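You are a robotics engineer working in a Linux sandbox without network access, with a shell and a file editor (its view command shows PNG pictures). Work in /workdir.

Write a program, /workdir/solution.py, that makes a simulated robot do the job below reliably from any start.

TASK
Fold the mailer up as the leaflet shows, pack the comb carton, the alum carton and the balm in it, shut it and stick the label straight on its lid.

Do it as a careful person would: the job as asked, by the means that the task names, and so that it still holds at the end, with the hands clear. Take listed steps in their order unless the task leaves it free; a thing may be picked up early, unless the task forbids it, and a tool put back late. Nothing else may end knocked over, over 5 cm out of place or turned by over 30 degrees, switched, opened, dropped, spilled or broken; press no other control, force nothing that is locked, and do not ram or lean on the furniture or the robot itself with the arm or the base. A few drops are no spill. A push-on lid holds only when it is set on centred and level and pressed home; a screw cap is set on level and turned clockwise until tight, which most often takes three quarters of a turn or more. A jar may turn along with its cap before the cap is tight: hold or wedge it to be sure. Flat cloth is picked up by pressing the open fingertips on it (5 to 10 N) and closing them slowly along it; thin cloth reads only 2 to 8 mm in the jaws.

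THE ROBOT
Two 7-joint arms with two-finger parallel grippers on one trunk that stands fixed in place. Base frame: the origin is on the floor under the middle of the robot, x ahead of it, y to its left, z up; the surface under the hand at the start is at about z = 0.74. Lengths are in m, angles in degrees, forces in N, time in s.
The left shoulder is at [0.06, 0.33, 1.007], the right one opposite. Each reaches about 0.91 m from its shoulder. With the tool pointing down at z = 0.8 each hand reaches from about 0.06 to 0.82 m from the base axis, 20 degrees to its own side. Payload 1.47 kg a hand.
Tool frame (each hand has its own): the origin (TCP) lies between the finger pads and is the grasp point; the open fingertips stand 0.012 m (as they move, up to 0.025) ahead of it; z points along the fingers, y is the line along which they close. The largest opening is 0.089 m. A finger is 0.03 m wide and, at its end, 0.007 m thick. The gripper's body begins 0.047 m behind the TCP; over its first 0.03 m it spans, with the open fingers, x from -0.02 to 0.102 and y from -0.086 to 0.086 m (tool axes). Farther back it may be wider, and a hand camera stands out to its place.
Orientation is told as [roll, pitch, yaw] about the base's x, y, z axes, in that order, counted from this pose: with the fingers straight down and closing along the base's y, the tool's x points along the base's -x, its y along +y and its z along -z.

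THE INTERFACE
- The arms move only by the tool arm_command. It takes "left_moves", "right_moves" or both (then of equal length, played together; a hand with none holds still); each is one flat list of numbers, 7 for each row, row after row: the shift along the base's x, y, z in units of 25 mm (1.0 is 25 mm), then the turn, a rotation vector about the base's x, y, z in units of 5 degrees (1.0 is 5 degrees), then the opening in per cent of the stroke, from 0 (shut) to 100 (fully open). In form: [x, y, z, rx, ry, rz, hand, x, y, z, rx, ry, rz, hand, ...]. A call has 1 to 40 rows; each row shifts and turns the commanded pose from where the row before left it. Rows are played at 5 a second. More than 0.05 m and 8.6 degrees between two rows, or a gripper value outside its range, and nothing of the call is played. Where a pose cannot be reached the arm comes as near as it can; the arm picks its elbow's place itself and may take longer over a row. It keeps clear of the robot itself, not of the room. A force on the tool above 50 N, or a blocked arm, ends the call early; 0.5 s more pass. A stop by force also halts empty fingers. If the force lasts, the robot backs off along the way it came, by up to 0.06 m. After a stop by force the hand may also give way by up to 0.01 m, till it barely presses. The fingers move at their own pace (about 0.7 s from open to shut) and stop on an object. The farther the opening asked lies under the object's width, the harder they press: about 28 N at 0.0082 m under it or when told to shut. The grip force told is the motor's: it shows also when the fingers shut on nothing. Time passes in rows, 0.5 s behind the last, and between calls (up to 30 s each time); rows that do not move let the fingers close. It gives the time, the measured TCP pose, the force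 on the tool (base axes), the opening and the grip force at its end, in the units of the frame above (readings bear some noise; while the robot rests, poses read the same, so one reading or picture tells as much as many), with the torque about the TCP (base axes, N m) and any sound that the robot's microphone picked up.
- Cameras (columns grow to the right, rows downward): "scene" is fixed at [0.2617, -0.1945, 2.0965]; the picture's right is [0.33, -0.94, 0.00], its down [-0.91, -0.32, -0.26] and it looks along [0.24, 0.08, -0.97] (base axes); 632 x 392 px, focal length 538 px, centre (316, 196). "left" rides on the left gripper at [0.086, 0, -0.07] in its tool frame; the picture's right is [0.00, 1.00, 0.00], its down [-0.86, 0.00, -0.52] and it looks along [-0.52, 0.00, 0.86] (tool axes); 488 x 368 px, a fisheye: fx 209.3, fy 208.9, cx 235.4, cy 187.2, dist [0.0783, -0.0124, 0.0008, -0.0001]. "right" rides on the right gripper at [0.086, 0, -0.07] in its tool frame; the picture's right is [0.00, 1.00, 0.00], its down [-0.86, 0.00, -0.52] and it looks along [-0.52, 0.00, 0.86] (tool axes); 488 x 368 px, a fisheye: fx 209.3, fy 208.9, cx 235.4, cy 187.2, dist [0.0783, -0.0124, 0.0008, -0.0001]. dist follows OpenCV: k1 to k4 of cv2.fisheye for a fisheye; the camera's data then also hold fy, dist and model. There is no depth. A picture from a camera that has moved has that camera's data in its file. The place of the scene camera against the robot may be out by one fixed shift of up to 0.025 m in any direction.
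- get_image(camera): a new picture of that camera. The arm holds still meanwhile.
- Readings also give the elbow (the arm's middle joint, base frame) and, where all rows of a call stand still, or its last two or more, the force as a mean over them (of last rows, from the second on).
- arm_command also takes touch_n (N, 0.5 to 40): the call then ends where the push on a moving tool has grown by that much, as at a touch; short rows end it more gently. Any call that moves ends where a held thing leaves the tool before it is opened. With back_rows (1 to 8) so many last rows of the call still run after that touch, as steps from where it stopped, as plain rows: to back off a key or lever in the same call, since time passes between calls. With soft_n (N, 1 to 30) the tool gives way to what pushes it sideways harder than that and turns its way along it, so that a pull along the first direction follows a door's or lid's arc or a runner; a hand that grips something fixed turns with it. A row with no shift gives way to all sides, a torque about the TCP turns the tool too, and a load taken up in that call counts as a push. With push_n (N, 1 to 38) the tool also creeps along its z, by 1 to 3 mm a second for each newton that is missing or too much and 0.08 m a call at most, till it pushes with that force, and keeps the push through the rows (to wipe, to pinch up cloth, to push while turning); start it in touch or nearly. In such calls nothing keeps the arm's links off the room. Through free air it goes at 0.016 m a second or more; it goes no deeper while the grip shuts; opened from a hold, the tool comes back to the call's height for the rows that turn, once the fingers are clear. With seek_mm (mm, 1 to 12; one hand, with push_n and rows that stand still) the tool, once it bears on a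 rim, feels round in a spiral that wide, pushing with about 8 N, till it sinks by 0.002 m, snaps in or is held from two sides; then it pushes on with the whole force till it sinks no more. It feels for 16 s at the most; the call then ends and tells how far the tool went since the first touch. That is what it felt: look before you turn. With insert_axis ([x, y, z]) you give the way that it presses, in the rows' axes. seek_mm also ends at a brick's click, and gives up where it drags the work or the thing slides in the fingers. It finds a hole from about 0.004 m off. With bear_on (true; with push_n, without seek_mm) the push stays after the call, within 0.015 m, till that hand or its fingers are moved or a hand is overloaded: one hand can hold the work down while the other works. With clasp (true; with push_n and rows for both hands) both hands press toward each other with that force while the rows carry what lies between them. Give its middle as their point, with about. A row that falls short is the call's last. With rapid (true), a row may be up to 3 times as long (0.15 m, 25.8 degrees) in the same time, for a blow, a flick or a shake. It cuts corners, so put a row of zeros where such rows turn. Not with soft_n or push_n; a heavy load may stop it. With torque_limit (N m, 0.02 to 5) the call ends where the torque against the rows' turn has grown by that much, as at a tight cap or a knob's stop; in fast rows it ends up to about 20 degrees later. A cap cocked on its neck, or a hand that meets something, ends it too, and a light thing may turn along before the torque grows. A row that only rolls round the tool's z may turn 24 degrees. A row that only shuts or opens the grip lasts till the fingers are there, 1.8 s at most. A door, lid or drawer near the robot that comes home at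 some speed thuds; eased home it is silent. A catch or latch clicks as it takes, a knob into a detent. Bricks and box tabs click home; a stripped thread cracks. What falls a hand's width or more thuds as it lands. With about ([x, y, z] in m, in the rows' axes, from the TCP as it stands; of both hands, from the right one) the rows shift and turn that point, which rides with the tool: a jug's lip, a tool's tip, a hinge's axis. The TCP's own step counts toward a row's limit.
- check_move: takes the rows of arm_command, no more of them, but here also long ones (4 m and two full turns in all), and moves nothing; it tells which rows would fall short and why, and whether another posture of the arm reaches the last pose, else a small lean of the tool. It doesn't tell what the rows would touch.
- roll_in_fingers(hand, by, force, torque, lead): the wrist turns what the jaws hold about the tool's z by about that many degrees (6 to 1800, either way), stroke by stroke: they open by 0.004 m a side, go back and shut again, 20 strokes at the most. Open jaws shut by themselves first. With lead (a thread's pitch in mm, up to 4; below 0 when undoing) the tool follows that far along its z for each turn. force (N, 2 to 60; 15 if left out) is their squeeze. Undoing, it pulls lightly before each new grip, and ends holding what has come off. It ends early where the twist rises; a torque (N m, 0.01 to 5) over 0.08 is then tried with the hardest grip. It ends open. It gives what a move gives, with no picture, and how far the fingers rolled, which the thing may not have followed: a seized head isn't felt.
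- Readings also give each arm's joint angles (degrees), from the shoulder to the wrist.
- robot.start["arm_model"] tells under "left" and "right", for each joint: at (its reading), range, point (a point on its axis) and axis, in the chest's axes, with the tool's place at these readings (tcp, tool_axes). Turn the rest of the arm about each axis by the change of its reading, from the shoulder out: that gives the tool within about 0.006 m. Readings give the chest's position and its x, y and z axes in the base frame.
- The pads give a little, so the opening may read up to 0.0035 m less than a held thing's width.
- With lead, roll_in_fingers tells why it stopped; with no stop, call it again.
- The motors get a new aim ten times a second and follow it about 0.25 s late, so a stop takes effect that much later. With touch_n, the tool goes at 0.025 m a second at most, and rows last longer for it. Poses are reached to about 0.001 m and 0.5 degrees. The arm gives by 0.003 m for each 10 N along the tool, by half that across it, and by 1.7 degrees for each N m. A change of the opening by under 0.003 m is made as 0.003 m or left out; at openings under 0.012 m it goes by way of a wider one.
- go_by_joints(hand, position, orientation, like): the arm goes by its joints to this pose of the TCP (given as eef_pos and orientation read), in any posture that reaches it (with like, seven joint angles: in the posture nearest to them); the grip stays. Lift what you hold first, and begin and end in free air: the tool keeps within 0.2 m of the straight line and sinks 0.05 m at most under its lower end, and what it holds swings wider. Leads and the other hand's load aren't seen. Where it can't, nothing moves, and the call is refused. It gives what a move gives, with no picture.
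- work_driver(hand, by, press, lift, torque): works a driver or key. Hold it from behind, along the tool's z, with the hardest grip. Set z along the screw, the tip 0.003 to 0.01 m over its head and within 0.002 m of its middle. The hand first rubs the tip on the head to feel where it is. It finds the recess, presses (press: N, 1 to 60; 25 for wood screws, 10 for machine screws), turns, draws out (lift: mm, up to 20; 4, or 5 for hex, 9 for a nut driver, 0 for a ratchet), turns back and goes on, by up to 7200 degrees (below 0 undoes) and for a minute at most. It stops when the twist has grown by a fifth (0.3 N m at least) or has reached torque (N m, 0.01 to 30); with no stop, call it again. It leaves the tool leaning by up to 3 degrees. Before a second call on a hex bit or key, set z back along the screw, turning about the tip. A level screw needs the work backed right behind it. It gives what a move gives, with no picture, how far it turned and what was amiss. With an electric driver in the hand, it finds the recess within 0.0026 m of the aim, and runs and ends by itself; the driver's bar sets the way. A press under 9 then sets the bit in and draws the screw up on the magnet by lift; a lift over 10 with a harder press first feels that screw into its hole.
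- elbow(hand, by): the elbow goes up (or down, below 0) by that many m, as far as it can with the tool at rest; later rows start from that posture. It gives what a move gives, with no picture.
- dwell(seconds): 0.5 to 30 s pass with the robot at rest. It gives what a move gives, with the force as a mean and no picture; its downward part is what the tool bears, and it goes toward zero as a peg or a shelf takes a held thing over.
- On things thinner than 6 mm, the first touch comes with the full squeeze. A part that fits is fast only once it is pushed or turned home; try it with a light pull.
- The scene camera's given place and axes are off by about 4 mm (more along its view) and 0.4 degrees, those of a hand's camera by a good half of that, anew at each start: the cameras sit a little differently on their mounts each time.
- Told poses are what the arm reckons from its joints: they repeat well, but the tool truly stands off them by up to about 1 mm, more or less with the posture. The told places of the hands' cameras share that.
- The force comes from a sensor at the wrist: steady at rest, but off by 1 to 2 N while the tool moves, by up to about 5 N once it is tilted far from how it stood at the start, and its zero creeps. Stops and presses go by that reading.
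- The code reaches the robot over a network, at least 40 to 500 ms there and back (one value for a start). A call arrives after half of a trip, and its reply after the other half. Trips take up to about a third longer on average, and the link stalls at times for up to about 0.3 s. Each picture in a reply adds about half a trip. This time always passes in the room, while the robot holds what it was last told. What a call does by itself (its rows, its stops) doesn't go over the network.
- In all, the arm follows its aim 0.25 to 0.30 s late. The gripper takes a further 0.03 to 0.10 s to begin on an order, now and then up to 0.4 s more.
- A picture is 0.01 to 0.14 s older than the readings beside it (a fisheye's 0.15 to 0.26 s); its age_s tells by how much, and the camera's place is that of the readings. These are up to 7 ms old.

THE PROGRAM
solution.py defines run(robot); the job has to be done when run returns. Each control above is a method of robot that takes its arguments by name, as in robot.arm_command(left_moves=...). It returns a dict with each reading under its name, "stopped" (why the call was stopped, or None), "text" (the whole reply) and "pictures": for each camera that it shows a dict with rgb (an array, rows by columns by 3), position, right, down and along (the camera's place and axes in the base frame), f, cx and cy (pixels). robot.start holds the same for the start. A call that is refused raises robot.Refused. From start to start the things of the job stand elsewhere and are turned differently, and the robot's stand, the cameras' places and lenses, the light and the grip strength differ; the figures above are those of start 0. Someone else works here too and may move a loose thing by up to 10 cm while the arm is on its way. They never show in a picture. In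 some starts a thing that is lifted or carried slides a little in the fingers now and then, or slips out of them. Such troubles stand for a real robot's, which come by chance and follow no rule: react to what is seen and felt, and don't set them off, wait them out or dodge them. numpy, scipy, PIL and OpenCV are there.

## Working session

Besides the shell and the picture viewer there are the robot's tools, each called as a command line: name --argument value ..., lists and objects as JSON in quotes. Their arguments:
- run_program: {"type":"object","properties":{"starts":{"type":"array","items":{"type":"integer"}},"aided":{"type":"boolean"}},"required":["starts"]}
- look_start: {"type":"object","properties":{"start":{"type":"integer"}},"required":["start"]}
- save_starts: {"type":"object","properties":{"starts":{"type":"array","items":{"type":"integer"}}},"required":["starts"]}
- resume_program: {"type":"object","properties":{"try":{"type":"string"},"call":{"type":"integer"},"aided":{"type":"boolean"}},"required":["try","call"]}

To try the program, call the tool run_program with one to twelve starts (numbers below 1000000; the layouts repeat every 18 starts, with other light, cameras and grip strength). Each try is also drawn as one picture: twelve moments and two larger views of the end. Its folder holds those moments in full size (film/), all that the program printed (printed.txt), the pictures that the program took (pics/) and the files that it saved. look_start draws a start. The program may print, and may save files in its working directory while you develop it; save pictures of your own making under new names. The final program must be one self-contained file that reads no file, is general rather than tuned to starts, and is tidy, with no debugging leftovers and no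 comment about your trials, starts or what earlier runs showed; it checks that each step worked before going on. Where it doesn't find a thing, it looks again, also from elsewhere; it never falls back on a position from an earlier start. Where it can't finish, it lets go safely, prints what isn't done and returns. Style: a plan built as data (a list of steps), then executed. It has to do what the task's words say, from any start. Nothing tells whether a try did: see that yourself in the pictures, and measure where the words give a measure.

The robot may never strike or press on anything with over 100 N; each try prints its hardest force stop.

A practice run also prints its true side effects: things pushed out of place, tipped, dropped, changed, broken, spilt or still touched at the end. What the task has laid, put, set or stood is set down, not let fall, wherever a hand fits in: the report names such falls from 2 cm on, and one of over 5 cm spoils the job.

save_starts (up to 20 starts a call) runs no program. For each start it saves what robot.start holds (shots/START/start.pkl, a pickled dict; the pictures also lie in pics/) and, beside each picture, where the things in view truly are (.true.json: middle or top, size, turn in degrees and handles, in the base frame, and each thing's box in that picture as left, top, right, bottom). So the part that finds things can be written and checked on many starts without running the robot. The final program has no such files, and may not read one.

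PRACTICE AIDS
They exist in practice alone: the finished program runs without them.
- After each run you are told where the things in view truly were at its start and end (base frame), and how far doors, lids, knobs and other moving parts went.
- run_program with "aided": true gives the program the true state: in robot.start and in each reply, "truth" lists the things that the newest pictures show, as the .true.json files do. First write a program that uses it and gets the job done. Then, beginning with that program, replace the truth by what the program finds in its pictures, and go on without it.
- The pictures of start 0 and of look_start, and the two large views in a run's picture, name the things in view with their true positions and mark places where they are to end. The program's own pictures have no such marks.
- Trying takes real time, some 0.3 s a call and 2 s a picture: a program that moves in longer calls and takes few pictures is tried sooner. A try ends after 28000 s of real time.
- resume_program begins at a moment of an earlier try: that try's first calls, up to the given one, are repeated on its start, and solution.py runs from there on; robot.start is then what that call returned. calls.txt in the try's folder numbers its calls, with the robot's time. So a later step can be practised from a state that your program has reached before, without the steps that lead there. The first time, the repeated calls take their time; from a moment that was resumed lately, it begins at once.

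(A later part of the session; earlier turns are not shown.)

```bash
cd /workdir/runs; grep "PRINT\|FAILED\|END\|INJECT\|GOODS\|inbox\|touched\|dragged\| tilted\| raised\| rolled\| gap" 071_start64/log.txt | cut -c1-260 | tail -60
```

```text
  366 tilted 0.0  [465,9,-91] err [-0.3,3.4,-0.4] fw=75/90 row=6/0 tilt18
  367 raised   [465,9,-91] err [-3.3,2.4,0.6] fw=89/90 low=31/0 lwt=9/0 liw=8/0 row=1/0
  368 rolled 140  [465,9,-91] err [-1.3,2.4,-0.4] lfe=90/80 lbe=90/80 low=90/0 lwt=33/0 liw=13/0
  369 rolled 185  [465,9,-91] err [-2.3,0.4,-0.4] low=90/0 lwt=81/0 liw=11/0
  416 tilted -0.3 L[0,0,4] [464,12,-91] err [-1.8,-6.9,-0.5] rfe=71/82 tilt22
  417 raised  L[0,0,3] [464,12,-91] err [-2.8,-1.9,-0.5] row=16/0 rwt=63/0 riw=11/0
  418 rolled 140 L[0,0,4] [464,12,-91] err [-1.8,-1.9,0.5] row=3/0 rwt=63/0 riw=11/0
  419 rolled 185 L[-1,0,3] [464,12,-91] err [-1.8,-1.9,0.5] rfe=85/82 rwt=35/0 riw=11/0
PRINT Trying to roll and lock the right side: the side wall did not roll together.
  454 tilted -0.5 L[0,0,3] [464,12,-92] err [-0.7,-7.3,-0.3] rfe=85/82 tilt22
  455 raised  L[-1,0,5] [464,12,-92] err [-0.7,-2.3,-0.3] row=17/3 rwt=68/40 riw=8/-5
  456 rolled 140 L[-1,0,5] [464,12,-92] err [-0.7,-2.3,-0.3] row=40/3 rwt=99/40 riw=9/-5
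  457 rolled 185 L[-4,-2,7] R[5,1,5] [464,12,-92] err [-0.7,-3.3,-0.3] rfe=134/82 rbe=83/82 row=52/3 rwt=106/40 riw=7/-5
PRINT Trying to roll and lock the right side: the side wall did not roll together.
PRINT Trying to roll and lock the right side: the side wall did not roll together.
PRINT Trying to roll and lock the right side: the side wall did not roll together.
FAILED 13 roll and lock the right side
```

```bash
cd /workdir/dev; cat src/p7_fold.py
```

```text
# ---------------------------------------------------------------- folding the tray
#
# Card springs back by almost half of its fold, so each panel is bent well past upright.

def trace(job, hand, pose_at, angles, **options):
    """Take a hand through the poses, given in the mailer's frame, for these fold angles."""
    box = job.box
    hand.go(*(box(pose_at(angle)) for angle in angles), **options)


def start_back_wall(job):
    """Bend the lid up a little by the friction of a pad against the cut edge of its wing."""
    hand, crease = job.hands[RIGHT], Crease((0, FLOOR_V, CARD / 2), Y)
    spot, out = np.array([90, 180.6, 0]), heading(70.3)
    R = leaning(5, out, np.cross(out, Z))    # the other finger stays above the card
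    pad = (0, 35 * np.sign(R[:, 1] @ out), 0)
    beside = tips_at(spot + 8 * out + 2 * Z, R, 70, pad)
    if job.mailer.get("back", 0) > 9:
        return
    job.press_down(LEFT, -25, -2, 0, 25)
    job.fly(RIGHT, job.box(beside.plus(45 * Z)))
    job.look()
    box, angles = job.box, (0, 10, 25, 42, 60)
    hand.go(box(beside))
    hand.push(6, -Z)
    for _ in range(4):
        hand.push(10, box.R @ -out)
        if hand.force @ box.R @ out > 7.5 and (box.local(hand.tips(pad)) - spot) @ out < 2:
            break
    for a, b in zip(angles, angles[1:]):
        rise = box.R @ (crease.swing(b, spot) - crease.swing(a, spot))
        hand.push(5, box.R @ rot(crease.axis, (a + b) / 2) @ -out, hand.aim.plus(rise), step=4)
    hand.ease_off(box.R @ (35 * out - 5 * Z))
    hand.shift(30 * Z)
    job.look("back")
    need(job.mailer["back"] > 9, "the back wall stayed flat")


def fold_back_wall(job):
    """Raise the lid by its flap, then push near its foot, so that its own crease is spared."""
    hand, crease = job.hands[RIGHT], Crease((0, FLOOR_V, CARD / 2), Y)

    def behind_lid(angle):
        R = rot(X, -ramp(angle, (36, 0), (60, 46), (108, 0))) @ leaning(38, X, Y)
        spot = crease.at(angle, ramp(angle, (60, 168), (76, 88)), ramp(angle, (0, 30), (40, 26), (58, 1.5)))
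        return tips_at(spot + ramp(angle, (60, 50), (76, 22)) * X, R, 0,
                       (-15, ramp(angle, (95, -7), (115, 7)), 0))

    first = np.clip(job.mailer["back"] - 6, 14, 30)
    job.fly(RIGHT, job.box(behind_lid(first).plus(42 * X)))
    if job.mailer["back"] < 32:
        if job.hands[LEFT].holds is None:
            job.press_down(LEFT, -25, -2, 0, 25)
        trace(job, hand, behind_lid, [*span(first, 60), 60, *span(60, 76), 76, 76, *span(76, 30, 10)])
        job.expect({"back": 37})
    job.press_down(LEFT, -190, 0, 64, 28)
    job.look()
    trace(job, hand, behind_lid, [*span(30, 143), 143])
    trace(job, hand, behind_lid, span(143, 55, 10))
    hand.shift(job.box.R @ (65, 0, 20))
    job.expect({"back": 64})
    job.stand_off(RIGHT)
    job.look("back")
    need(job.mailer["back"] > 55, "the back wall sprang back")


def start_front_wall(job):
    """Tip the mailer back by its lid, get a finger under the front wall and scoop that up."""
    hand, holder = job.hands[RIGHT], job.hands[LEFT]
    front, back = Crease((32, -FLOOR_V, CARD / 2), -Y), Crease((-30, FLOOR_V, CARD / 2), Y)

    def scooping(spot, w=26):
        return tips_at(spot, leaning(ramp(spot[2], (30, 45), (55, 32)), -Y, X), w, (0, w / 2, 0))

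    def on_lid(angle):
        R = leaning(12, -X, -X)
        return tips_at(back.at(angle, 185, -CARD / 2), R, 0, leading_corner(R, 0, -back.inward(angle)))

    if job.mailer.get("front", 0) > 30:
        return
    job.stand_off(*SIDES)
    job.look("back", "front")
    upright = job.mailer["back"]
    job.fly(RIGHT, job.box(scooping((32, -124, 7), 50)))
    job.fly(LEFT, job.box(on_lid(upright + 8)))
    trace(job, holder, on_lid, span(upright + 8, upright - 12, 2))
    hand.go(job.box(scooping((32, -88, 7), 50)), step=8)
    trace(job, holder, on_lid, span(upright - 12, upright + 8, 2))
    job.press_down(LEFT, -35, 8, 0, 25, look=False)
    job.expect({"front": 15})
    job.look("front")
    need(job.mailer["front"] > 8, "the finger did not get under the front wall")
    trace(job, hand, lambda angle: scooping(front.at(angle, ramp(angle, (20, 47), (60, 57)))),
          [*span(15, 95, 10), 95, *span(95, 60, 15)])
    hand.shift(job.box.R @ (0, -65, 0))
    job.expect({"front": 42})
    job.stand_off(RIGHT)
    job.look("front")
    need(job.mailer["front"] > 30, "the front wall stayed flat")


def fold_front_wall(job):
    hand, crease = job.hands[RIGHT], Crease((32, -FLOOR_V, CARD / 2), -Y)

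    def shoving(angle):
        lean = ramp(angle, (30, 52), (45, 50), (90, 22), (140, 8))
        R = tool((-0.1, -sin(lean), cos(lean)), -X)
        return tips_at(crease.at(angle, 57.5), R, 0, leading_corner(R, 0, crease.inward(angle)))

    job.press_down(LEFT, -168, 0, 64, 27)
    job.fly(RIGHT, job.box(shoving(30).plus((0, -30, 10))))
    job.look()
    trace(job, hand, shoving, [*span(30, 155), 155, *span(155, 70, 10)])
    hand.shift(job.box.R @ (0, -15, 70))
    job.expect({"front": 72})
    job.stand_off(RIGHT)
    job.look("front")
    need(job.mailer["front"] > 62, "the front wall sprang back")


def sweep_ear(job, s, ear, behind_ear, away, last):
    """Turn an ear in with the flat of the shut fingers, coming from its outer face."""
    hand = job.hands[s]
    job.fly(s, job.box(behind_ear(-25).plus((s * 54, away, 50))))
    job.look()
    hand.go(job.box(behind_ear(-25).plus((s * 4, away, 0))))
    trace(job, hand, behind_ear, [*span(-25, last, 10), last, *span(last, last / 2, 15)])
    hand.shift(job.box.R @ (s * 40, 0, 60))
    job.expect({ear: 82})
    job.look(ear)
    need(job.mailer[ear] > 58, "the ear sprang back")


def fold_back_ear(job, s):
    wall = Crease((s * 80, FLOOR_V, CARD / 2), Y)

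    def behind_ear(angle):
        lean = ramp(angle, (0, job.mailer["back"] - 2), (30, 63))
        height = ramp(angle, (-20, 34), (30, 26), (90, 17), (140, 16), (170, 17))
        crease = Crease(wall.at(lean, height, 0), s * X, wall.inward(lean))
        return blade(slanted(s, 38, ramp(angle, (40, 0), (90, 12)), -s * X),
                     crease.at(angle, ramp(angle, (90, 29), (150, 25))), crease.inward(angle))

    job.stand_off(s)
    job.press_down(-s, -s * 35, 6, 36, 20)    # the spread knuckles keep both walls from following
    job.look("back", "front")
    sweep_ear(job, s, ("back ear", s), behind_ear, 10, 160)


def fold_front_ear(job, s):
    crease = Crease((s * 80, -FLOOR_V, 27), s * X, Y)

    def behind_ear(angle):
        return blade(slanted(s, 35, 0, -s * X), crease.at(angle, 29), crease.inward(angle))

    job.grip_front_wall(-s, 52)
    sweep_ear(job, s, ("front ear", s), behind_ear, -10, 172)


def rolling(s, angle, reach=100):
    """The hand's pose while the inner wall points at this angle: 0 flat, 90 up, 270 home."""
    lean = ramp(angle, (120, 40), (180, 20), (215, 10), (240, 0))
    R = rot(Y, s * lean) @ tool((0, -ramp(angle, (60, 0), (140, 0.2)), 1), Y)
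    outer = np.sign(R[0, 1]) * s
    if angle <= 90:
        slack = max(0, 35 * np.tan(np.radians(40 - angle)))
        spot = Crease((s * 83.2, -15, CARD / 2), s * X).at(angle, reach, CARD / 2 + slack)
        return tips_at(spot, R, 0, (0, -7 * outer, 0))
    spot = Crease((s * 79.7, -15, 67), s * X).at(angle, ramp(angle, (90, 34.5), (150, 47)), 5)
    w = ramp(angle, (90, 0), (140, 48))
    if angle >= 180:
        w = (ramp(angle, (225, 84.7), (245, 88)) - s * spot[0]) / cos(lean)
    spot += Z * ramp(angle, (245, 0), (262, 5))
    spot -= R[:, 2] * ramp(angle, (60, 0), (140, 3))
    return tips_at(spot, R, w, (0, -outer * (w / 2 + ramp(angle, (150, 7), (170, 0))), 0))


def raise_side(job, s):
    """Get a finger under the end of a side, while the other hand tilts the mailer, and raise it."""
    hand, holder = job.hands[s], job.hands[-s]
    pivot, tilt, first = (85, 22, 52) if job.mailer.get(("outer", -s), 0) > 45 else (218, 11, 35)
    edge, R, level = Crease((-s * pivot, 0, 0), s * X), rolling(s, 0).R, holder.aim
    slopes = np.cumsum([job.mailer.get((panel, s), 0) for panel in SIDE_PANELS])
    length, rise = np.array([cos(slopes), sin(slopes)]) @ (65, 7, 63.8)
    end, reach = edge.swing(tilt, np.array([s * (83.2 + length), -15, rise])), np.hypot(length, rise) - 35.8

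    def under(out, up):
        return job.box(tips_at(end + (s * out, 0, up), R, 0, (0, -7 * s * np.sign(R[0, 1]), 0)))

    job.fly(s, under(40, 10))
    holder.carries = level
    trace(job, holder, lambda angle: edge.carry(angle, job.box.relative(level)), span(0, tilt))
    hand.go(under(20, -40), under(-12, -42))
    tr('tilted', round((hand.force - holder.force) @ job.box.R @ X * s, 1))
    if (hand.force - holder.force) @ job.box.R @ X * s > 4.4:
        hand.go(under(20, -40))
        raise Trouble("the finger met the edge of the side")
    holder.carries = None
    job.rig.move({hand: [job.box(rolling(s, first, reach))], holder: [level]}, step=8)
    tr('raised')
    for a, b in ((first, 140), (140, 185)):
        trace(job, hand, lambda angle: rolling(s, angle, reach), [*span(a, b, 8), b])
        tr('rolled', b)


def catch_side(job, s):
    """Take a side that has sprung back half way between the fingers, and raise it."""
    hand, crease = job.hands[s], Crease((s * 83.2, 0, CARD / 2), s * X)
    first = job.mailer["outer", s] - 96
    pose = job.box(crease.carry(first, rolling(s, 175)))
    job.fly(s, pose.plus(-50 * pose.R[:, 2]))
    trace(job, hand, lambda angle: crease.carry(angle, rolling(s, 175)), span(first, 0))


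def seat_tab(job, s):
    """Pinch a rolled side wall together and push it down, until its tab clicks into the floor."""
    hand = job.hands[s]
    for _ in range(4):    # the tab drags on the floor; rising fingers help it along
        hand.grip(0)
        hand.shift(4 * Z, step=1)
        pinched = hand.pose.w
        tr('pinched', pinched)
        if pinched < 12:
            break
        hand.grip(pinched + 4)
        hand.shift(-9 * Z, step=3)
    for _ in range(9 if 8 < pinched < 12 else 0):
        if job.rig.clicks == job.clicks[s] and hand.force[2] < 32:
            hand.shift(-3 * Z, step=1.5)
    tr('pushed')
    hand.go(*[hand.pose.opened(30)] * 2, hand.pose.opened(30).plus(60 * Z))
    need(8 < pinched < 12, "the side wall did not roll together")
    hand.go(*(job.box(tips_at((s * 80, -10, z), tool((0, -0.1, 1), Y))) for z in (85, 85, 70)))
    hand.bear(12)
    hand.shift(40 * Z)


def roll_side(job, s):
    """Raise a side wall over the ears, roll its inner half down and lock its tab."""
    hand = job.hands[s]
    if job.rig.clicks == job.clicks.setdefault(s, job.rig.clicks):
        job.stand_off(s)
        job.grip_front_wall(-s, 38 if job.mailer.get(("outer", -s), 0) > 45 else 52)
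        (catch_side if job.mailer.get(("outer", s), 0) > 28 else raise_side)(job, s)
        for a, b, step in ((185, 245, 8), (245, 268, 3)):
            trace(job, hand, lambda angle: rolling(s, angle), [*span(a, b, step), b])
        seat_tab(job, s)
    need(job.rig.clicks > job.clicks[s], "the tab did not click home")
    job.expect({**side_folds(s, 89.5, 86, 94), ("front ear", s): 89, ("back ear", s): 89, "front": 90})
    job.stand_off(s)
    job.look()


def stand_back_wall(job):
    hand, crease = job.hands[RIGHT], Crease((50, FLOOR_V, CARD / 2), Y)

    def behind_lid(angle):
        spot = crease.at(angle, 170, CARD / 2 + 25 * cos(angle))
        return tips_at(spot, slanted(RIGHT, 38, 0, Y), 0, (-15, 0, 0))

    job.stand_off(RIGHT)
    job.grip_front_wall(LEFT, 38)
    first = job.mailer["back"] - 6
    job.fly(RIGHT, job.box(behind_lid(first).plus(70 * X)))
    trace(job, hand, behind_lid, [*span(first, 96), 96, *span(96, 70)])
    hand.shift(job.box.R @ (90, 0, 0))
    job.expect({"back": 90})
    job.stand_off(*SIDES)
    job.look("back")
    need(job.mailer["back"] > 85, "the back wall sprang back")
```

```bash
cd /workdir/runs; grep -n "" 071_start64/log.txt | sed -n '/fold the left ear\|left side\|roll and lock the left/,$p' | cut -c1-230 | tail -130
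```

```text
(no output)
```

```bash
cd /workdir/runs; for r in 070_* 071_* 069_*; do echo "== $r: $(grep ' tilted' $r/log.txt 2>/dev/null | awk '{printf "%s ", $0}' | grep -o 'tilted [-0-9.]*\|err \[[^]]*\]' | tr '\n' ' ')"; done
```

```text
== 070_start54: tilted -0.2 err [2.4,1.8,-0.4] tilted -1.0 err [0.5,-7.8,-0.4] 
== 070_start55: tilted -0.7 err [1.1,4.2,-0.3] tilted 7.4 err [0.4,-8.6,-0.5] tilted -0.1 err [-1.0,-7.1,-0.3] 
== 070_start56: tilted 12.3 err [2.6,8.9,0.2] tilted -0.1 err [2.8,2.5,-0.4] tilted 0.1 err [1.8,-6.1,0.1] 
== 070_start57: tilted 0.0 err [-0.1,4.3,-0.0] tilted -1.0 err [-0.6,-6.6,0.5] 
== 070_start58: tilted -0.3 err [1.1,1.6,-0.2] tilted -0.1 err [1.8,-7.5,-0.2] 
== 070_start59: tilted -0.2 err [4.8,12.4,0.2] tilted 0.4 err [1.4,2.8,0.1] tilted -0.1 err [0.6,-5.5,-0.1] 
== 070_start60: tilted 0.1 err [1.2,4.3,0.1] tilted 6.8 err [0.9,-7.0,-0.7] tilted 1.2 err [0.8,-5.9,-0.2] 
== 070_start61: tilted -0.1 err [1.4,2.6,0.6] tilted -0.2 err [2.7,2.7,-0.2] tilted -1.1 err [-0.1,-6.6,0.2] 
== 070_start62: tilted -0.2 err [1.7,2.8,0.1] tilted 9.6 err [0.8,-8.5,-0.7] tilted -1.2 err [0.9,-7.2,0.4] 
== 070_start64: tilted 0.5 err [0.6,2.5,-0.6] tilted 0.2 err [-1.4,-7.4,-0.6] 
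== 070_start65: tilted -0.7 err [2.7,2.5,0.5] tilted -1.9 err [2.5,-5.3,0.2] 
== 070_start67: tilted -0.5 err [2.2,4.2,0.5] tilted -0.5 err [2.0,-7.9,0.3] 
== 071_start54: tilted -0.6 err [1.6,1.6,-0.2] tilted -0.9 err [1.6,-7.5,0.0] 
== 071_start55: tilted -0.2 err [2.2,3.4,-0.1] tilted 0.5 err [-0.6,-5.6,0.9] 
== 071_start56: tilted 0.2 err [2.4,2.2,-0.2] tilted -0.9 err [2.6,-6.3,0.8] 
== 071_start57: tilted -0.5 err [-0.1,4.8,0.2] tilted -0.4 err [-0.7,-5.8,0.0] 
== 071_start58: tilted 0.3 err [1.6,1.8,-0.5] tilted -0.4 err [0.6,-7.6,-0.3] 
== 071_start59: tilted 0.1 err [1.9,2.0,0.3] tilted -1.1 err [1.2,-7.1,0.0] 
== 071_start60: tilted 5.5 err [2.3,10.0,-0.0] tilted 0.4 err [2.3,4.2,0.4] tilted -0.1 err [1.1,-5.6,0.6] 
== 071_start61: tilted -0.0 err [2.6,3.3,0.6] tilted -0.2 err [0.2,-6.6,0.5] 
== 071_start62: tilted 0.4 err [2.1,2.7,-0.3] tilted 0.2 err [0.3,-6.9,0.1] 
== 071_start64: tilted 0.0 err [-0.3,3.4,-0.4] tilted -0.3 err [-1.8,-6.9,-0.5] tilted -0.5 err [-0.7,-7.3,-0.3] 
== 071_start65: tilted -1.1 err [2.8,3.2,0.4] tilted -0.8 err [1.3,-5.1,0.2] 
== 071_start67: tilted -0.2 err [2.6,3.3,0.8] tilted -0.4 err [0.5,-6.5,0.2] 
== 069_start54: tilted  err [-0.2,1.6,0.2] tilted  err [-0.9,-5.6,-0.3] 
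== 069_start55: tilted  err [3.3,8.5,0.4] 
== 069_start56: tilted  err [2.9,13.8,-0.7] tilted  err [3.6,1.8,0.6] tilted  err [3.7,1.6,0.0] tilted  err [4.3,2.0,0.6] tilted  err [3.5,0.9,0.3] 
== 069_start57: tilted  err [1.0,9.8,-0.5] tilted  err [0.5,3.6,-0.8] 
== 069_start58: tilted  err [-0.4,0.5,-0.3] tilted  err [1.2,0.2,0.1] tilted  err [0.8,-6.3,-0.7] 
== 069_start59: tilted  err [1.6,0.9,0.1] tilted  err [1.8,3.2,0.1] tilted  err [1.3,-4.3,0.1] 
== 069_start60: tilted  err [2.0,3.7,0.4] tilted  err [-0.0,-7.5,-0.2] tilted  err [1.0,-5.4,1.0] tilted  err [0.8,-4.6,0.9] tilted  err [1.7,-5.4,-0.0] tilted  err [0.9,-6.6,0.7] 
== 069_start61: tilted  err [2.2,8.2,0.9] tilted  err [1.9,3.7,0.4] tilted  err [1.2,3.1,-0.1] tilted  err [2.2,1.8,-0.3] tilted  err [2.8,3.1,0.3] 
== 069_start62: tilted  err [6.0,10.8,-0.4] tilted  err [0.5,-6.3,-0.2] tilted  err [0.3,-5.9,0.6] tilted  err [-0.5,-6.6,-0.1] tilted  err [-0.3,-6.4,-0.2] tilted  err [0.2,-6.3,-0.5] 
== 069_start64: tilted  err [-0.6,1.6,-0.0] tilted  err [0.4,2.1,0.2] tilted  err [-2.1,-4.6,-0.2] 
== 069_start65: tilted  err [0.8,3.3,0.5] tilted  err [1.9,-1.6,-0.0] tilted  err [1.2,-6.4,-0.3] 
== 069_start67: tilted  err [0.9,4.3,0.9] 
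```

```bash
cd /workdir/runs; wc -l 071_start64/log.txt; grep -n "tilted" 071_start64/log.txt; awk 'NR>=1' 071_start64/log.txt | tail -75 | cut -c1-250
```

```text
104 071_start64/log.txt
47:  366 tilted 0.0  [465,9,-91] err [-0.3,3.4,-0.4] fw=75/90 row=6/0 tilt18
58:  416 tilted -0.3 L[0,0,4] [464,12,-91] err [-1.8,-6.9,-0.5] rfe=71/82 tilt22
70:  454 tilted -0.5 L[0,0,3] [464,12,-92] err [-0.7,-7.3,-0.3] rfe=85/82 tilt22
  steer 1 -1 to [465,10,-90] via [479,5,-88] got [466,10,-90]
  237 <7 bring_to @211 [465,9,-90] err [-1.3,0.4,-0.2]
  261 look 140/3 [464,10,-91] err [-1.6,0.5,-0.5]
  267 look 109/2 [465,10,-90] err [-2.2,0.7,-0.4] rbe=76/82
  267 <8 fold_back_ear @237 [465,10,-90] err [-2.2,0.7,-0.4] bw=58/57
   stop 268 stopped in row 1 (left hand): the held thing left the tool; the commanded pose is now the 
  285 look 128/0 [465,10,-91] err [-1.1,0.5,-0.6] fw=90/90
  297 look 133/0 [465,11,-91] err [-1.2,1.0,-0.6] rfe=85/82
  297 <9 fold_front_ear @267 [465,11,-91] err [-1.2,1.0,-0.6]
  308 look 290/3 [465,11,-91] err [-1.0,0.1,-0.1] fw=72/73
  317 look 218/0 [465,12,-91] err [-2.0,0.7,-0.2]
  328 look 119/2 [466,12,-91] err [-0.8,0.6,0.0] lbe=75/80
  328 <10 fold_back_ear @297 [466,12,-91] err [-0.8,0.6,0.0]
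   stop 329 stopped in row 1 (right hand): the held thing left the tool; the commanded pose is now the
  347 look 120/0 [465,10,-91] err [-0.7,0.9,-0.3] fw=90/90
  359 look 133/0 [465,9,-91] err [-1.3,0.4,-0.4] lfe=85/80
  359 <11 fold_front_ear @328 [465,9,-91] err [-1.3,0.4,-0.4]
  366 tilted 0.0  [465,9,-91] err [-0.3,3.4,-0.4] fw=75/90 row=6/0 tilt18
  367 raised   [465,9,-91] err [-3.3,2.4,0.6] fw=89/90 low=31/0 lwt=9/0 liw=8/0 row=1/0
  368 rolled 140  [465,9,-91] err [-1.3,2.4,-0.4] lfe=90/80 lbe=90/80 low=90/0 lwt=33/0 liw=13/0
  369 rolled 185  [465,9,-91] err [-2.3,0.4,-0.4] low=90/0 lwt=81/0 liw=11/0
  373 pinched 9.1 R[3,-1,1] [465,9,-91] err [-1.3,-3.6,-0.4] low=90/0 lwt=70/0 liw=110/0 rfe=71/82
   heard click at 379
  379 pushed  L[-8,-9,28] R[3,1,0] [465,9,-91] err [-2.3,-2.6,-0.4] lbe=90/80 low=90/0 lwt=81/0 liw=99/0 rfe=71/82
  392 look 185/0 [464,13,-91] err [-1.7,-0.8,0.1] liw=93/94 rfe=71/82
  392 <12 roll_side @359 [464,13,-91] err [-1.7,-0.8,0.1] lwt=87/86 rfe=71/82
  402 look 234/0 [466,13,-91] err [-0.3,-0.3,-0.1] rfe=71/82
  412 look 193/0 [464,12,-91] err [-0.8,-0.9,-0.5] rfe=71/82
  416 tilted -0.3 L[0,0,4] [464,12,-91] err [-1.8,-6.9,-0.5] rfe=71/82 tilt22
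  417 raised  L[0,0,3] [464,12,-91] err [-2.8,-1.9,-0.5] row=16/0 rwt=63/0 riw=11/0
  418 rolled 140 L[0,0,4] [464,12,-91] err [-1.8,-1.9,0.5] row=3/0 rwt=63/0 riw=11/0
  419 rolled 185 L[-1,0,3] [464,12,-91] err [-1.8,-1.9,0.5] rfe=85/82 rwt=35/0 riw=11/0
  423 pinched 3.0 L[1,0,4] R[-1,0,-4] [464,12,-91] err [-0.8,1.1,0.5] rfe=90/82 rwt=35/0
  423 pushed  L[1,0,4] R[-1,0,-4] [464,12,-91] err [-0.8,1.1,0.5] rwt=35/0
  NEED 424 the side wall did not roll together < run:2017 carry_out:1893 roll_side:1406 seat_tab:1391
     l [423,56,795] [0,-15,-92] F [0,-1,3] w 2.7 q [28,11,6,138,28,25,98]
     r [441,-68,856] [0,11,179] F [0,0,-1] w 30.0 q [40,3,-3,136,-13,33,48]
     []
PRINT Trying to roll and lock the right side: the side wall did not roll together.
  436 look 270/0 [464,13,-92] err [-1.1,-0.2,0.4] riw=-1/-3
  454 tilted -0.5 L[0,0,3] [464,12,-92] err [-0.7,-7.3,-0.3] rfe=85/82 tilt22
  455 raised  L[-1,0,5] [464,12,-92] err [-0.7,-2.3,-0.3] row=17/3 rwt=68/40 riw=8/-5
  456 rolled 140 L[-1,0,5] [464,12,-92] err [-0.7,-2.3,-0.3] row=40/3 rwt=99/40 riw=9/-5
  457 rolled 185 L[-4,-2,7] R[5,1,5] [464,12,-92] err [-0.7,-3.3,-0.3] rfe=134/82 rbe=83/82 row=52/3 rwt=106/40 riw=7/-5
  461 pinched 30.4 L[-2,-1,4] R[0,2,2] [464,12,-92] err [-0.7,-2.3,-0.3] rfe=85/82 rbe=61/82 row=33/3 rwt=106/40 riw=10/-5
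  465 pinched 31.2 L[-1,-1,5] R[1,1,3] [464,12,-92] err [-0.7,-2.3,-0.3] rbe=74/82 row=34/3 rwt=110/40 riw=9/-5
  469 pinched 31.9 L[-2,1,3] R[4,0,9] [464,12,-92] err [-0.7,-2.3,-0.3] rfe=93/82 rbe=82/82 row=34/3 rwt=112/40 riw=8/-5
  473 pinched 32.300000000000004 L[-3,1,3] R[7,0,14] [464,12,-92] err [-1.7,-4.3,-0.3] rfe=89/82 row=30/3 rwt=115/40 riw=7/-5
  475 pushed  L[-4,1,2] R[6,-8,25] [464,12,-92] err [-0.7,-3.3,-0.3] rfe=93/82 row=29/3 rwt=116/40 riw=6/-5
   stop 476 stopped in row 4 (right hand): the held thing left the tool; the commanded pose is now the
  NEED 477 the side wall did not roll together < run:2017 carry_out:1893 roll_side:1406 seat_tab:1391
     l [422,59,794] [0,-15,-92] F [-1,0,2] w 2.7 q [29,11,5,138,28,25,97]
     r [441,-67,845] [0,12,178] F [0,0,0] w 30.4 q [42,4,-6,137,-13,30,50]
     []
PRINT Trying to roll and lock the right side: the side wall did not roll together.
  489 look 210/0 [462,12,-92] err [-2.1,-0.9,-0.1] rfe=85/82 rbe=76/83 rwt=68/86 riw=1/94
  512 pinched 3.0 L[2,-1,5] R[-1,1,-5] [461,12,-93] err [-0.8,1.2,0.5] rfe=90/82 row=22/92 rwt=68/86 riw=1/94
  512 pushed  L[2,-1,5] R[-1,1,-5] [461,12,-93] err [-0.8,1.2,0.5] row=22/92 rwt=68/86 riw=1/94
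  NEED 513 the side wall did not roll together < run:2017 carry_out:1893 roll_side:1406 seat_tab:1391
     l [421,57,794] [0,-15,-92] F [0,-1,4] w 2.7 q [29,11,5,138,28,26,98]
     r [438,-68,855] [0,12,178] F [0,0,0] w 30.0 q [60,3,-23,137,-12,32,49]
     []
PRINT Trying to roll and lock the right side: the side wall did not roll together.
  525 look 215/0 [461,12,-93] err [-1.4,-0.7,-0.5] rwt=67/86 riw=1/94
  545 pinched 2.7 L[1,-1,4] R[-2,1,-3] [461,12,-93] err [-0.6,1.5,0.2] row=21/93 rwt=67/86 riw=1/94
  545 pushed  L[1,-1,4] R[-2,1,-3] [461,12,-93] err [-0.6,1.5,0.2] row=21/93 rwt=67/86 riw=1/94
  NEED 546 the side wall did not roll together < run:2017 carry_out:1893 roll_side:1406 seat_tab:1391
     l [421,59,794] [0,-15,-92] F [-1,1,4] w 2.7 q [29,11,5,138,28,26,97]
     r [437,-68,855] [0,12,178] F [0,0,0] w 30.0 q [59,3,-22,137,-12,32,50]
     []
PRINT Trying to roll and lock the right side: the side wall did not roll together.
  558 look 212/0 [460,12,-93] err [-2.4,-1.2,0.2] rwt=67/86 riw=1/94
  558 <13 roll_side @392 [460,12,-93] err [-2.4,-1.2,0.2] rfe=85/82 rwt=67/86 riw=1/94
FAILED 13 roll and lock the right side
wall 03:03 03:37 cpu 94
```

```bash
cd /workdir/runs; ls 071_start64 071_start64/film 071_start64/pics | head -120; grep -n "" 071_start64/calls.txt | sed -n '405,425p' | cut -c1-200
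```

```text
071_start64:
calls.txt
dev.pkl
film
film.png
log.txt
pics
printed.txt
solution.py

071_start64/film:
00_0s.png
01_38s.png
02_62s.png
03_100s.png
04_145s.png
05_186s.png
06_267s.png
07_334s.png
08_462s.png
09_642s.png
10_714s.png
11_832s.png

071_start64/pics:
000_left.json
000_left.png
000_right.json
000_right.png
000_scene.json
000_scene.png
008_left.json
008_left.png
009_right.json
009_right.png
014_left.json
014_left.png
019_left.json
019_left.png
024_left.json
024_left.png
031_right.json
031_right.png
036_right.json
036_right.png
041_right.json
041_right.png
046_left.json
046_left.png
047_right.json
047_right.png
052_left.json
052_left.png
053_right.json
053_right.png
063_left.json
063_left.png
064_right.json
064_right.png
069_left.json
069_left.png
070_right.json
070_right.png
076_left.json
076_left.png
077_right.json
077_right.png
089_left.json
089_left.png
090_right.json
090_right.png
105_left.json
105_left.png
106_right.json
106_right.png
120_left.json
120_left.png
121_right.json
121_right.png
128_left.json
128_left.png
129_right.json
129_right.png
139_left.json
139_left.png
140_right.json
140_right.png
149_left.json
149_left.png
150_right.json
150_right.png
163_left.json
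163_left.png
164_right.json
164_right.png
167_left.json
167_left.png
168_right.json
168_right.png
172_left.json
172_left.png
173_right.json
173_right.png
181_left.json
181_left.png
182_right.json
182_right.png
203_left.json
203_left.png
204_right.json
204_right.png
212_left.json
212_left.png
213_right.json
213_right.png
222_left.json
222_left.png
223_right.json
223_right.png
235_left.json
405:405 584.1 s arm_command
406:406 584.9 s arm_command
407:407 585.7 s arm_command
408:408 586.5 s arm_command
409:409 587.3 s arm_command
410:410 588.3 s dwell
411:411 588.4 s get_image
412:412 588.6 s get_image
413:413 592.7 s go_by_joints
414:414 594.1 s arm_command
415:415 595.9 s arm_command
416:416 597.1 s arm_command
417:417 598.7 s arm_command
418:418 602.1 s arm_command
419:419 604.3 s arm_command
420:420 606.9 s arm_command
421:421 609.5 s arm_command
422:422 610.5 s arm_command
423:423 611.9 s arm_command
424:424 613.2 s arm_command
425:425 614.2 s arm_command
```

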